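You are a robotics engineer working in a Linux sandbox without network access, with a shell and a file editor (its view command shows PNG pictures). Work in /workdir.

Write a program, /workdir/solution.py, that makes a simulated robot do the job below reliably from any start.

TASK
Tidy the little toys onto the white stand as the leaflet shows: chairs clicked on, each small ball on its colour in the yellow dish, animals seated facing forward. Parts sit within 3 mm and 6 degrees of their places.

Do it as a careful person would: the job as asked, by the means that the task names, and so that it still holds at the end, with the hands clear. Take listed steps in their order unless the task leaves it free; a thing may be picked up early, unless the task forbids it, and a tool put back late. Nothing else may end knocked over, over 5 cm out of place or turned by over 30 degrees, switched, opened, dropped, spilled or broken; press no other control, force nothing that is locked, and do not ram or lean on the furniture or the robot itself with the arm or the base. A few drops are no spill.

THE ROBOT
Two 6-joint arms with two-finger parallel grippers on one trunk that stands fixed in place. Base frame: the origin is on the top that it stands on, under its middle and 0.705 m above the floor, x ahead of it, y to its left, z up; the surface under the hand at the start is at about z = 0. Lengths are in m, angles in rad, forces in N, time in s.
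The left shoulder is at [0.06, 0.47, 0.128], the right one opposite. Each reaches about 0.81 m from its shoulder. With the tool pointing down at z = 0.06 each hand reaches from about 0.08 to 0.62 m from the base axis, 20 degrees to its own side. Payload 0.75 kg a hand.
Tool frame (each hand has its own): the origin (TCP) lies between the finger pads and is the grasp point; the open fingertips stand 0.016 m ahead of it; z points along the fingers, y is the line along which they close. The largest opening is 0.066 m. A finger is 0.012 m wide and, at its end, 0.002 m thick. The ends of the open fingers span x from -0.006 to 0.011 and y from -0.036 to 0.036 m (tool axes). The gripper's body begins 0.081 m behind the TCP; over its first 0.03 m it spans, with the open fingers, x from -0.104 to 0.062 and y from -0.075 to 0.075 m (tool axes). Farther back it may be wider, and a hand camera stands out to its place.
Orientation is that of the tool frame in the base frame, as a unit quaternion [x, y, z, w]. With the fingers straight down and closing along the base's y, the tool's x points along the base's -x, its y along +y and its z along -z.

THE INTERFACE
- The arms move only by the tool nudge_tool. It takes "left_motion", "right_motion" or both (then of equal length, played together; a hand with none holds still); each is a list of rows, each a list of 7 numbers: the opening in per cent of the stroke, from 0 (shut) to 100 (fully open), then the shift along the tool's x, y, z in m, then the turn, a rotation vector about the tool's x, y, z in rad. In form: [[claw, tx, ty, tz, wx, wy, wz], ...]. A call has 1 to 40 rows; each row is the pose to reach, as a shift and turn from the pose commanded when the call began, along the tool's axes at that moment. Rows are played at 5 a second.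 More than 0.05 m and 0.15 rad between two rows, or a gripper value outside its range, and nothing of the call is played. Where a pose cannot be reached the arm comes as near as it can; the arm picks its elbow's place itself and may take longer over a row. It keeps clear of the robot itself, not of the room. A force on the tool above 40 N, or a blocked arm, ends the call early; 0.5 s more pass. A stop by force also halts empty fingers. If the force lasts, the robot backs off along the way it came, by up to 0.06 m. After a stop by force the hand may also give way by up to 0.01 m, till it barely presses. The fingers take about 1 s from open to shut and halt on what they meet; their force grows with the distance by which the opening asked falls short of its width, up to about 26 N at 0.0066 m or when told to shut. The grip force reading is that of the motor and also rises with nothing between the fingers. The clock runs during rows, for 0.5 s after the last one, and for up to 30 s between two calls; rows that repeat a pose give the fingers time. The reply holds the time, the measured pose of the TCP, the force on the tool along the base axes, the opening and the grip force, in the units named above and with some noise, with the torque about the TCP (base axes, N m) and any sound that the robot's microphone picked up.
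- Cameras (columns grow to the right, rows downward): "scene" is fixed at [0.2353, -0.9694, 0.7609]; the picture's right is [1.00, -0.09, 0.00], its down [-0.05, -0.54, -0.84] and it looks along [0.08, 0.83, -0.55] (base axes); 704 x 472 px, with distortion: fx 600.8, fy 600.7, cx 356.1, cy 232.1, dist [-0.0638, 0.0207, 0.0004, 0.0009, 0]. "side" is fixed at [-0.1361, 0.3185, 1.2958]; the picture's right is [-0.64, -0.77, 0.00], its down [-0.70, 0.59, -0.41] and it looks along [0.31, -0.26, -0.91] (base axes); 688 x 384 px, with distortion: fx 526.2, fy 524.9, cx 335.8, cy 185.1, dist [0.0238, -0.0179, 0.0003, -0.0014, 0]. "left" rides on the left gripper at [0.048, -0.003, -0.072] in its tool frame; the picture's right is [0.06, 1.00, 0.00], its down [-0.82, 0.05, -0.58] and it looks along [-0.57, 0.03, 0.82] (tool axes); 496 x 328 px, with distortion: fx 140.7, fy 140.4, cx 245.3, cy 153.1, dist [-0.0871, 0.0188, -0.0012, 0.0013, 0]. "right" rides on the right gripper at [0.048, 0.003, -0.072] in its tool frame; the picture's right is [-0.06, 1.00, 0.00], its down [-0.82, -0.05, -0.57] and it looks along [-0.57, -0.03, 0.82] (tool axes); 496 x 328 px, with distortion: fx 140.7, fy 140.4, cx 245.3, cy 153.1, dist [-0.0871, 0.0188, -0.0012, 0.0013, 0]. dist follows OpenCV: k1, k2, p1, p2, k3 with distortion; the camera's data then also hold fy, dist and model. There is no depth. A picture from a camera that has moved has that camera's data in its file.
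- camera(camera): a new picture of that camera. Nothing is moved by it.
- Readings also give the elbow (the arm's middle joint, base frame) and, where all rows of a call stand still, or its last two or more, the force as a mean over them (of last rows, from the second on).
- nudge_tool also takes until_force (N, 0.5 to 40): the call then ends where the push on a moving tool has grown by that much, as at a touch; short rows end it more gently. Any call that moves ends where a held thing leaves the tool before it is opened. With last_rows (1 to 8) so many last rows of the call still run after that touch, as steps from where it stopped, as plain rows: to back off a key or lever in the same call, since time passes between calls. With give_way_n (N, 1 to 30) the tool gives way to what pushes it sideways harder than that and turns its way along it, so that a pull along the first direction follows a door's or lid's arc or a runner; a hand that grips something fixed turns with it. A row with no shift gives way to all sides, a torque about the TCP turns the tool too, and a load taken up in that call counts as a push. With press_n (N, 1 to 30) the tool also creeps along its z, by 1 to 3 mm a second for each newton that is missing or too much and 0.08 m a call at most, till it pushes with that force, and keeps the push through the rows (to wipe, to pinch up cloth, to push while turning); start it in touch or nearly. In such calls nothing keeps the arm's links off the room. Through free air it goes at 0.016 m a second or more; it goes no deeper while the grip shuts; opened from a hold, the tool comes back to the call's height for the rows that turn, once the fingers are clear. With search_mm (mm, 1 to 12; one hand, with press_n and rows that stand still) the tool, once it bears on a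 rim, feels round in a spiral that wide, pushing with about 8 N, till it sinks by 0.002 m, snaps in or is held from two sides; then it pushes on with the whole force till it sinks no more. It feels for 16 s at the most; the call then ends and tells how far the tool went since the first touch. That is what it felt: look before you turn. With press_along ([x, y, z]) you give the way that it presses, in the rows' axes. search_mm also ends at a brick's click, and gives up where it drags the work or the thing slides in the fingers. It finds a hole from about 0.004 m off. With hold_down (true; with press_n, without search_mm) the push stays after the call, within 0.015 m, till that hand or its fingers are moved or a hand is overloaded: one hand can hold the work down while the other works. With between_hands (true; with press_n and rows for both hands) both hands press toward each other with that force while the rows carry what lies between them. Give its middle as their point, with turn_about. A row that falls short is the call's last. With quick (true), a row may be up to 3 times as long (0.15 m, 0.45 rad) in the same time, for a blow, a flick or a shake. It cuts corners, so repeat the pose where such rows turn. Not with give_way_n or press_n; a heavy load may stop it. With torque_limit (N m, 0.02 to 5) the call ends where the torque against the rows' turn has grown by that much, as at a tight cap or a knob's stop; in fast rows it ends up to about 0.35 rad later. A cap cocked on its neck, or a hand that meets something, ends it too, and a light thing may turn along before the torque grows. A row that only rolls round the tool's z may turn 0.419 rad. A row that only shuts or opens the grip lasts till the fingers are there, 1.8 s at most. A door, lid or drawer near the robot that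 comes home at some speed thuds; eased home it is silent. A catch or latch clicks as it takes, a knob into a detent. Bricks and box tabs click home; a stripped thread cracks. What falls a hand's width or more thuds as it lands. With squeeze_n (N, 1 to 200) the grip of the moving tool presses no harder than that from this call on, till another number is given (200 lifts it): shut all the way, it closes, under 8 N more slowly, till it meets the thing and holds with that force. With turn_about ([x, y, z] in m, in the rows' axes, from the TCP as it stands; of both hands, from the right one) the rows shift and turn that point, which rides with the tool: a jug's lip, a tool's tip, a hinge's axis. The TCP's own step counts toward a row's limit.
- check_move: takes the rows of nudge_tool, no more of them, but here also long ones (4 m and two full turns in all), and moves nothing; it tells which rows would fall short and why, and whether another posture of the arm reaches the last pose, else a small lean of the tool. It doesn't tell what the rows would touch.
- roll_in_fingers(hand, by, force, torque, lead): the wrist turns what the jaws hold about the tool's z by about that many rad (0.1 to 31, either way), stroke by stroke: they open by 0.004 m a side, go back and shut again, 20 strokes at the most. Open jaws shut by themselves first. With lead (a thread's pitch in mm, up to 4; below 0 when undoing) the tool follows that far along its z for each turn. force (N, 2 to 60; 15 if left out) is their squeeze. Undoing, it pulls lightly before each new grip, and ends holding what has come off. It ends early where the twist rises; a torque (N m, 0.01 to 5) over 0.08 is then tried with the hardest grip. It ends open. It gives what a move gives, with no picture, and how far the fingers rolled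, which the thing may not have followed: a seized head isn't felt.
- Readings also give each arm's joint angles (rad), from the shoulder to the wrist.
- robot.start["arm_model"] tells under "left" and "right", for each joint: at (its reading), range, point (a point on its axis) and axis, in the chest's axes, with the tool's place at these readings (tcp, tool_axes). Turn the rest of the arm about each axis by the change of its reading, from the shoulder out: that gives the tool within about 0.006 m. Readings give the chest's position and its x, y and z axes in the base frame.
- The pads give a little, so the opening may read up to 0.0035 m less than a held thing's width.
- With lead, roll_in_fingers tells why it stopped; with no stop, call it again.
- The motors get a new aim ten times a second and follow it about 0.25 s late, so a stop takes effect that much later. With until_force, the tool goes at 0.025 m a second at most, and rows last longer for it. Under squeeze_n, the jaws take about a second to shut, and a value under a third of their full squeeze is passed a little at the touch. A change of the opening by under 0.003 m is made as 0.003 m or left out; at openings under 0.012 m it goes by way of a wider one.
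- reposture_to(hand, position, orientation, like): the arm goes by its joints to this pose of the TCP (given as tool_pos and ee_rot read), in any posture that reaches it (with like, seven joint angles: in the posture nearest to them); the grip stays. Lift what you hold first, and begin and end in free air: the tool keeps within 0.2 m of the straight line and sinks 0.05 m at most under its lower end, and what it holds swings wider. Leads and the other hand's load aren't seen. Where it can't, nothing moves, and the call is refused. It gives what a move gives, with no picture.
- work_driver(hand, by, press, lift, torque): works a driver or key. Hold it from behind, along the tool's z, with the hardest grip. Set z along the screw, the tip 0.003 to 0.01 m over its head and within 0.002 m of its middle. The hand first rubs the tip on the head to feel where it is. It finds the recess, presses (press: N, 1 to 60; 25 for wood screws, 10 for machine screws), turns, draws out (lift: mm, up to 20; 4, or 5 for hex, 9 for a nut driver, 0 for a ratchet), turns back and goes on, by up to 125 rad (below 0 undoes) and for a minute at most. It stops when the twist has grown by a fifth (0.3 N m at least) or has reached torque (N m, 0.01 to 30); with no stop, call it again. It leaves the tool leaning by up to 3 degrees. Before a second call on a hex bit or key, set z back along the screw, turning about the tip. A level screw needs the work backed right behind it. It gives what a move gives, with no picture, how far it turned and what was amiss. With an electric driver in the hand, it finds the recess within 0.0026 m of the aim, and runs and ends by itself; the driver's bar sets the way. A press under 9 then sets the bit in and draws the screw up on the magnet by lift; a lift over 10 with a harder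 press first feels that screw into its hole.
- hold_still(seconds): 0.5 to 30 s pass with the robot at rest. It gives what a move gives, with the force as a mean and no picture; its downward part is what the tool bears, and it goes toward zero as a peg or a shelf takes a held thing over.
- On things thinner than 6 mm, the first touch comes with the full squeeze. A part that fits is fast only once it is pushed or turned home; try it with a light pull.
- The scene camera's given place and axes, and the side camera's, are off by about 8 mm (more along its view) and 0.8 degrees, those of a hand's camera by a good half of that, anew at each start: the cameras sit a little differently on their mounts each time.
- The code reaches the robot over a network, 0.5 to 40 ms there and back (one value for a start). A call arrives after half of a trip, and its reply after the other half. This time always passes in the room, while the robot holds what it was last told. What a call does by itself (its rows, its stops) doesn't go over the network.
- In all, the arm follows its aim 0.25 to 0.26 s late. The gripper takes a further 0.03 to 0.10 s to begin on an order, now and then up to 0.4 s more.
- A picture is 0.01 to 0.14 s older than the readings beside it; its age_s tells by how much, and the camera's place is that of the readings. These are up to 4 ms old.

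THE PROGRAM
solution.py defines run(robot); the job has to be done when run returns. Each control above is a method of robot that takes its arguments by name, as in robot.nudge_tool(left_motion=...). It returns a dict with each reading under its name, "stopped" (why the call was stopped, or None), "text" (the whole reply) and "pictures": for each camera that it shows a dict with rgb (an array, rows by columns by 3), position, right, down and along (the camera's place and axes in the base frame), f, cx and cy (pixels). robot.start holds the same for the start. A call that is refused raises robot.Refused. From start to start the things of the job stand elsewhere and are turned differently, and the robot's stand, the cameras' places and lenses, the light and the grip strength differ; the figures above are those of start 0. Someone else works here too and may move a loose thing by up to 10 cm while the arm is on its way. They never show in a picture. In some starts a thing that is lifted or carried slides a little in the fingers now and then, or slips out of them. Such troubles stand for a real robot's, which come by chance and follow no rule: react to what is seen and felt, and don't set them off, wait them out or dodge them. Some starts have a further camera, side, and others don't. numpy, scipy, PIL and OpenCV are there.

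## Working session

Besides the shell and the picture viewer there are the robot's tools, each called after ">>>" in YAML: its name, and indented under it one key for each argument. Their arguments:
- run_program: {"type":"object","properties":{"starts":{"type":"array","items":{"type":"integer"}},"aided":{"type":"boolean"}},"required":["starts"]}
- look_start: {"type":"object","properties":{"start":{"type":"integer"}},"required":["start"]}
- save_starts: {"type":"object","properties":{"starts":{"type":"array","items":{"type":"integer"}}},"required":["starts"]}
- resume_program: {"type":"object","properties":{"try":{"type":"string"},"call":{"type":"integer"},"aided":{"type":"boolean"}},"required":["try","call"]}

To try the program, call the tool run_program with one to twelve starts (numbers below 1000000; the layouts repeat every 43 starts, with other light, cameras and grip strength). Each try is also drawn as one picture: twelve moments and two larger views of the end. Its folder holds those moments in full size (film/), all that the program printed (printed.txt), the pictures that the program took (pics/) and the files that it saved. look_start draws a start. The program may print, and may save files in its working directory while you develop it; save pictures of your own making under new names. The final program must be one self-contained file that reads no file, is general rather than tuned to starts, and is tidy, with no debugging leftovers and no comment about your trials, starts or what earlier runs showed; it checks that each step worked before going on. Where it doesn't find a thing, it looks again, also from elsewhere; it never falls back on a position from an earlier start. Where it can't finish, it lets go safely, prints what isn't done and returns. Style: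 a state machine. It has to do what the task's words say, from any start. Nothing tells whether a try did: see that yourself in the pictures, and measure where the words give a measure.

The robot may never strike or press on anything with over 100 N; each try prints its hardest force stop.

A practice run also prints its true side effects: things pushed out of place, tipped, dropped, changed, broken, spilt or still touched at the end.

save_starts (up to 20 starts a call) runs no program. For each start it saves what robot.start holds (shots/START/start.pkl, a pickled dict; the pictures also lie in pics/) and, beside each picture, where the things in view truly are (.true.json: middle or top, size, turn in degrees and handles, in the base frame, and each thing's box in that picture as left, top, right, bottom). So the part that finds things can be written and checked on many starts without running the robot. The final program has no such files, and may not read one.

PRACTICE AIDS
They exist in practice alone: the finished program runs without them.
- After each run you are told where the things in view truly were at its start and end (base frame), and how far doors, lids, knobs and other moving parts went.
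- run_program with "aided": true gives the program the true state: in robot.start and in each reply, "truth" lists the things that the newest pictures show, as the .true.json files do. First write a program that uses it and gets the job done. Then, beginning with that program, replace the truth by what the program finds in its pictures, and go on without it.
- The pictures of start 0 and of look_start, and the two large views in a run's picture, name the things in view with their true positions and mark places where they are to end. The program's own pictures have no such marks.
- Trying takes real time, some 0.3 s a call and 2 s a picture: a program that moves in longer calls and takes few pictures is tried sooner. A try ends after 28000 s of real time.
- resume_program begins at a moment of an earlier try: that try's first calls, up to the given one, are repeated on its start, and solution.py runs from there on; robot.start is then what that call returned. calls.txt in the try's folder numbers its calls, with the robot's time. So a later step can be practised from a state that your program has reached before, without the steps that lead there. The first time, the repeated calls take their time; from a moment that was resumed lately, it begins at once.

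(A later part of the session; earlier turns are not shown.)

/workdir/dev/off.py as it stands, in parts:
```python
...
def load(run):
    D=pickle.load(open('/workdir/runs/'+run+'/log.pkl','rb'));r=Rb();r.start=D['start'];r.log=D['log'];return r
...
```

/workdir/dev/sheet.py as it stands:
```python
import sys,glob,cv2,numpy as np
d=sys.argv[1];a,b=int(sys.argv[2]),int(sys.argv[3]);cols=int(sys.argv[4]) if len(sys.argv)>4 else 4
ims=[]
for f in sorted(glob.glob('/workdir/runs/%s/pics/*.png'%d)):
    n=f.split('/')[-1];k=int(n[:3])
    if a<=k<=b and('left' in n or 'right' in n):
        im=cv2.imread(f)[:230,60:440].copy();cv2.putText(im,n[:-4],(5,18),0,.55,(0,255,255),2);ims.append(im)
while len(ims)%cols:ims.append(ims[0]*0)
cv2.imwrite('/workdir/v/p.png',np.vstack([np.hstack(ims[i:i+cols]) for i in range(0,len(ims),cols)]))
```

View /workdir/v/p.png

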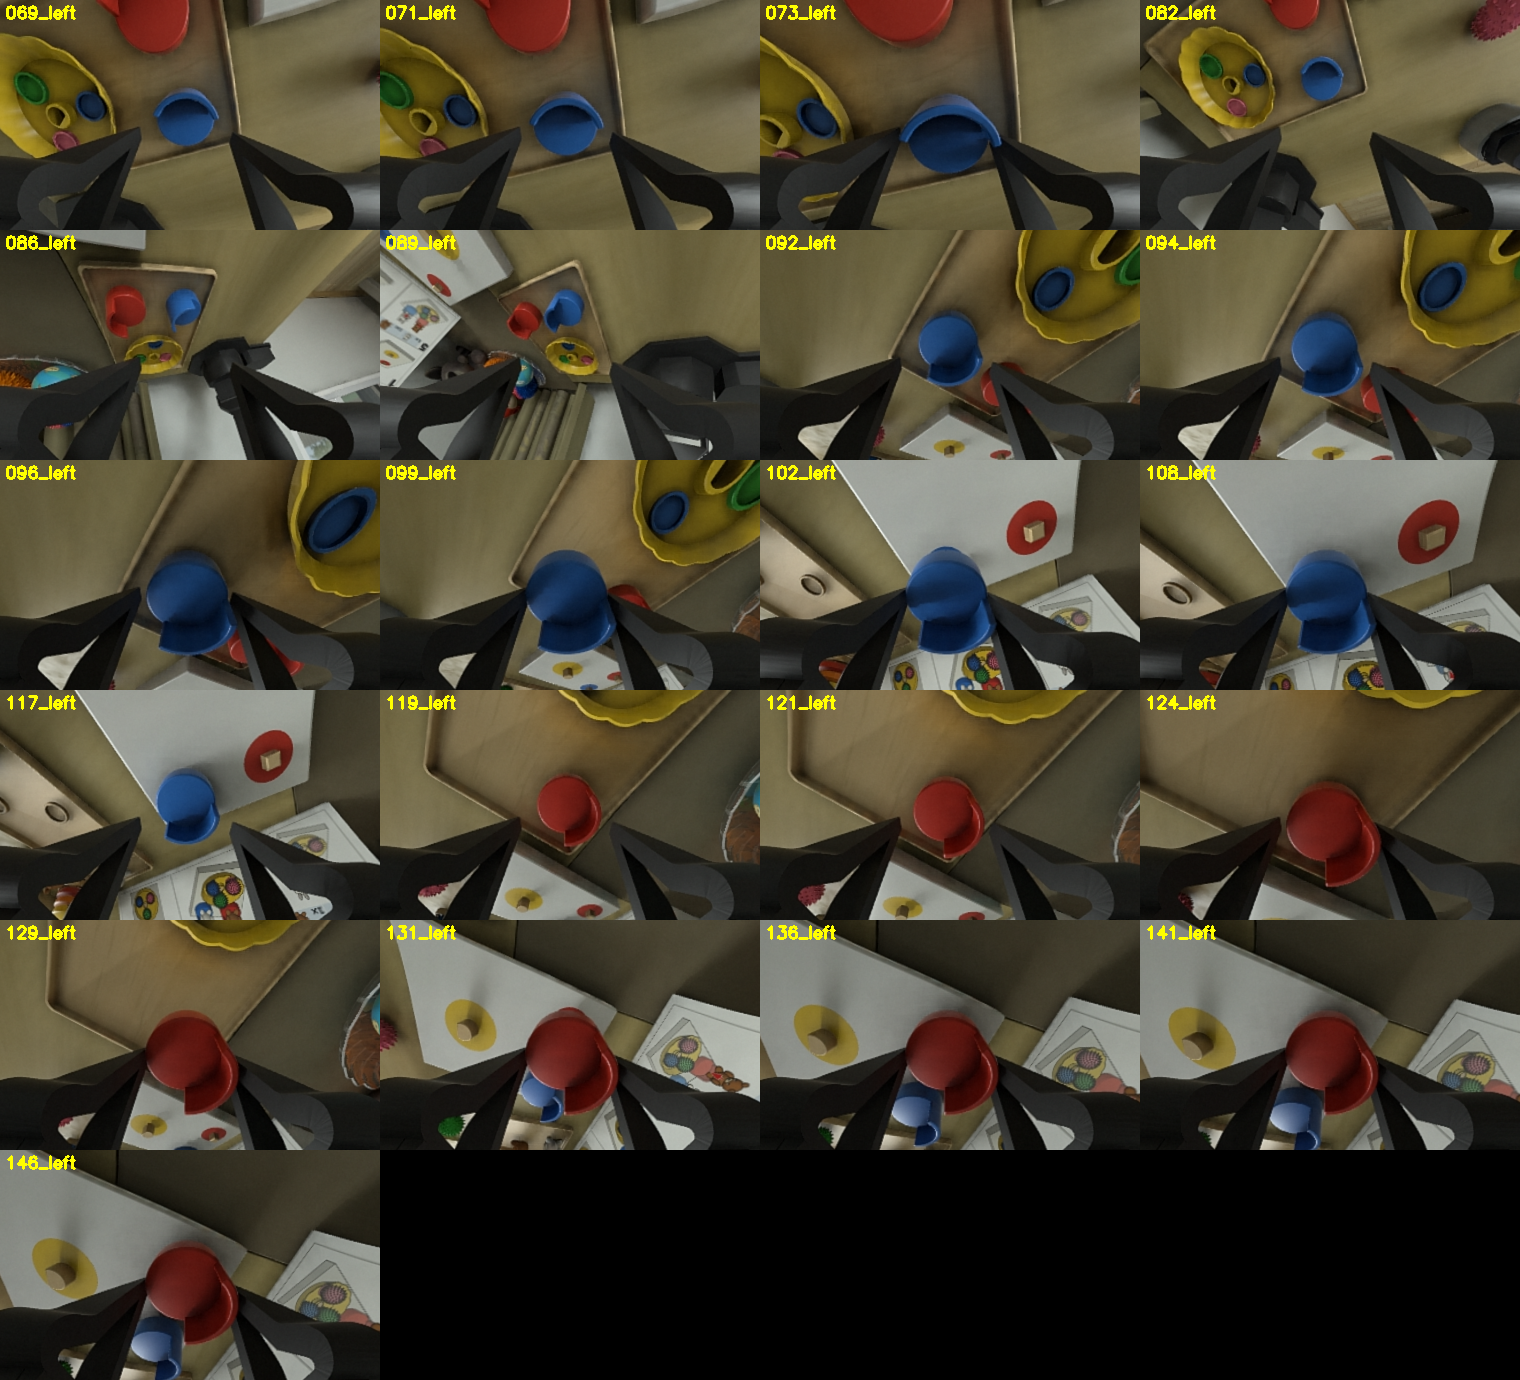

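```bash
cd /workdir && ls start0/pics shots | head -40; python - <<'E'
import json,glob
f=sorted(glob.glob('shots/*/pics/*scene*.true.json'))[:1] or sorted(glob.glob('shots/*/*.true.json'))[:1]
d=json.load(open(f[0]));print(f)
L=d if isinstance(d,list) else d.get('things',d)
for x in L:
    if any(k in json.dumps(x) for k in('bear','rabbit','stand"','red chair')):print(json.dumps(x)[:900])
if isinstance(d,dict):print({k:str(v)[:300] for k,v in d.items()})
E
ls runs/027_start1006/pics | grep png | tail -22 | tr '\n' ' '
```

```text
shots:
0
1
10
11
12
13
14
15
16
17
18
19
2
20
21
22
23
24
25
26
27
28
29
3
30
31
32
33
34
35
36
37
38
39
4
40
41
42
43
['shots/0/pics/000_scene.true.json']
{"name": "white toy stand", "centre": [0.303, 0.039, 0.022], "size": [0.16, 0.21, 0.043], "yaw": -79.0, "tilt": 0, "foot_top_z": [0.0, 0.043], "box": [284, 239, 400, 306]}
{"name": "little brown bear", "centre": [0.405, -0.203, 0.042], "size": [0.044, 0.044, 0.074], "yaw": -75.0, "tilt": 0, "foot_top_z": [0.005, 0.079], "box": [393, 314, 420, 360]}
{"name": "little white rabbit", "centre": [0.42, -0.131, 0.052], "size": [0.044, 0.044, 0.095], "yaw": 66.0, "tilt": 0, "foot_top_z": [0.005, 0.1], "box": [397, 281, 422, 325]}
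{"name": "little red chair", "centre": [0.294, 0.211, 0.028], "size": [0.056, 0.056, 0.046], "yaw": -81.0, "tilt": 0, "foot_top_z": [0.005, 0.051], "box": [319, 207, 343, 236]}
{'time_s': '0.0', 'things': "[{'name': 'white toy stand', 'centre': [0.303, 0.039, 0.022], 'size': [0.16, 0.21, 0.043], 'yaw': -79.0, 'tilt': 0, 'foot_top_z': [0.0, 0.043], 'box': [284, 239, 400, 306]}, {'name': 'little yellow dish', 'centre': [0.257, 0.343, 0.017], 'size': [0.134, 0.134, 0.024], 'yaw': -68.0, 'tilt': 0, 'foot_"}
235_right.png 241_right.png 246_left.png 248_left.png 250_left.png 256_left.png 260_left.png 266_left.png 270_left.png 276_left.png 281_right.png 284_right.png 286_right.png 291_right.png 293_right.png 299_right.png 302_right.png 307_right.png 313_right.png 318_left.png 321_left.png 323_left.png 
```

```bash
cd /workdir && python dev/sheet.py 027_start1006 281 323; grep -rn "3\.75\|62\.25" --include=*.py . | grep -v "^./runs\|^./src" | head; ls start0 start0/pics
```

```text
./solution.py:1230:        seat = chair.seat[:3, 3] / MM + (0, -3.75, SEAT_TOP)
./dev/sol020.py:1168:        seat = chair.seat[:3, 3] / MM + (0, -3.75, SEAT_TOP)
./dev/judge.py:5:SEAT=dict(dish=(0,-38),pink=(-37*s,-38+37*c),blue=(37*s,-38+37*c),green=(0,-1),bear=(-42,62.25),rabbit=(42,62.25),redch=(-42,66),bluech=(42,66))
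./dev/e14.py:18:        e=R(u[2]).T@(c(full)-u[:2])-(x,62.25)
start0:
pics

start0/pics:
000_left.json
000_left.png
000_right.json
000_right.png
000_scene.json
000_scene.png
000_side.json
000_side.png
```

View /workdir/v/p.png

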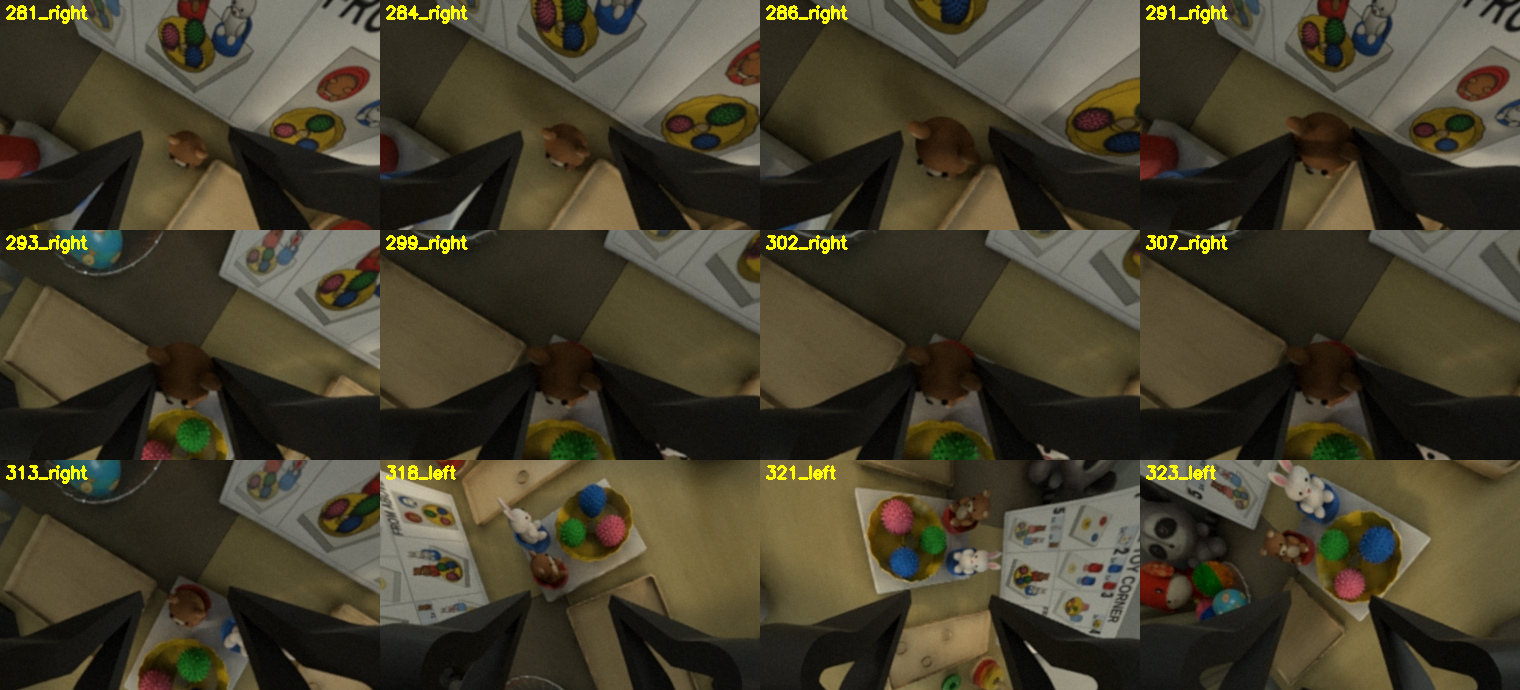

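View /workdir/start0/pics/000_side.png

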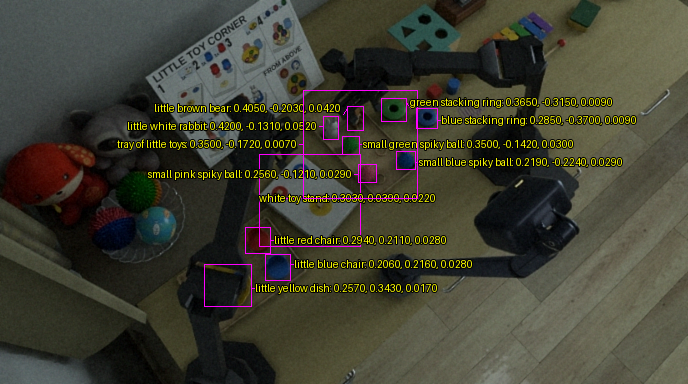

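```bash
cd /workdir && cat m_leaf.py | head -60; ls v | head -100; grep -n "animal\|Animal" -A3 src_old/*.py | grep -n "seat" | head; grep -n "SEAT_TOP)" src_v14/*.py src_v19/*.py | grep seat
```

```text
import sys;sys.path.insert(0,'/workdir/dev')
from calib import *
from scipy.optimize import minimize
O=load_run('runs/011_start11')
R=.25;g=np.mgrid[-40:40:R,-40:40:R];XY=np.stack([g[1],g[0]],-1).reshape(-1,2)*MM
def top(shape):
    eye=np.array([0,0,20.]);d,f=shape.cast(eye,unit(np.c_[XY,0*XY[:,0]]-eye));return (20-d).reshape(g[0].shape),np.where(f<0,-1,shape.colours[f//FACES]).reshape(g[0].shape)
def lines(z):
    z=np.maximum(z,-.03).astype('f');return ((cv2.dilate(z,np.ones((3,3)))-cv2.erode(z,np.ones((3,3))))>.005).astype('f')
cz,cc=top(chair_shape('blue'));res=[]
for k,cen in((-1,[(224,101),(271,99)]),(-2,[(229,131),(271,129)]),(-3,[(229,111),(267,109)])):
  o=O[k];rgb=o['pic']['rgb'].astype('f');s0=norm(np.subtract(*cen))/84
  for c,sh in zip(cen,(animal_shape('white',RABBIT),animal_shape('brown',BEAR))):
    az,ac=top(sh);layers=np.stack([ac>=0,ac==BLACK,(ac==ANY)|(ac==COLOUR['pink']),lines(az)],-1).astype('f');cl=lines(cz)
    v,u=np.mgrid[-22:23,-22:23];m=np.hypot(u,v)<33*s0;u,v=u[m].astype('f'),v[m].astype('f');Y=rgb[(v+c[1]).astype(int),(u+c[0]).astype(int)]
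    def r(x,show=False):
        L=cv2.warpAffine(layers,np.array([[1,0,x[9]/R],[0,1,x[8]/R]]),layers.shape[:2]);a=L[...,0]
        B=np.dstack([(cc>=0)*(1-a),cl*(1-a),L]).astype('f');B=cv2.GaussianBlur(B,(0,0),x[10]/R)
        w=1+.01*(x[6]*u+x[7]*v);X=(-(1+.1*x[0])*u+.1*x[1]*v)/w/s0+x[2];Yy=(.1*x[3]*u+(1+.1*x[4])*v)/w/s0+x[5]
        from scipy.ndimage import map_coordinates
        A=np.stack([map_coordinates(B[...,j],[(Yy+40)/R,(X+40)/R],order=1,mode='nearest') for j in range(6)]+[1+0*u,u,v],1)
        return np.r_[(A@np.linalg.lstsq(A,Y,rcond=None)[0]-Y).ravel(),(x[1]-x[3])*5,(x[6:8]-[0,pv])*300]
    pv=-.25
    s=least_squares(r,np.r_[np.zeros(8),-2,0,1.5],diff_step=None,x_scale=1,jac=lambda x:np.stack([(r(x+.06*e)-r(x-.06*e))/.12 for e in np.eye(11)],1),max_nfev=25)
    print(k,'rms %.1f'%np.sqrt(np.mean(s.fun**2)),np.array2string(s.x,precision=2))
018_start1.png
018_start2.png
a.png
b.png
bear.png
bear.txt
c.png
o3.png
o8.png
p.png
q.png
rabbit.png
rabbit.txt
src_v14/h_parts.py:79:        seat = chair.seat[:3, 3] / MM + (0, -3.75, SEAT_TOP)
src_v19/h_parts.py:86:        seat = chair.seat[:3, 3] / MM + (0, -3.75, SEAT_TOP)
```

```bash
cd /workdir && timeout 500 python m_leaf.py 2>&1 | tail -12; ls runs/011_start11/pics | grep png | tail -4
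```

```text
-1 rms 7.8 [ 0.04  1.16 -1.66  0.8  -0.31 -0.09 -0.01 -0.34 -3.69  0.36  1.55]
-1 rms 5.0 [-0.06 -0.32 -1.46  0.45 -0.4   2.12  0.01 -0.22 -3.72  0.32  1.31]
-2 rms 8.8 [ 0.05  1.06 -0.96  0.66  0.47 -0.19 -0.01 -0.35 -3.65  0.38  1.72]
-2 rms 5.6 [-0.12 -0.43 -0.32  0.55  0.32  0.78  0.03 -0.28 -4.06  0.46  1.45]
-3 rms 8.7 [ 0.04  1.15 -1.74  0.94 -0.07 -2.43 -0.05 -0.29 -3.7   0.43  1.79]
-3 rms 5.3 [-0.06 -0.03 -1.86  0.75 -0.08 -0.04 -0.   -0.24 -3.77  0.39  1.56]
013_right.png
015_right.png
018_right.png
020_right.png
```

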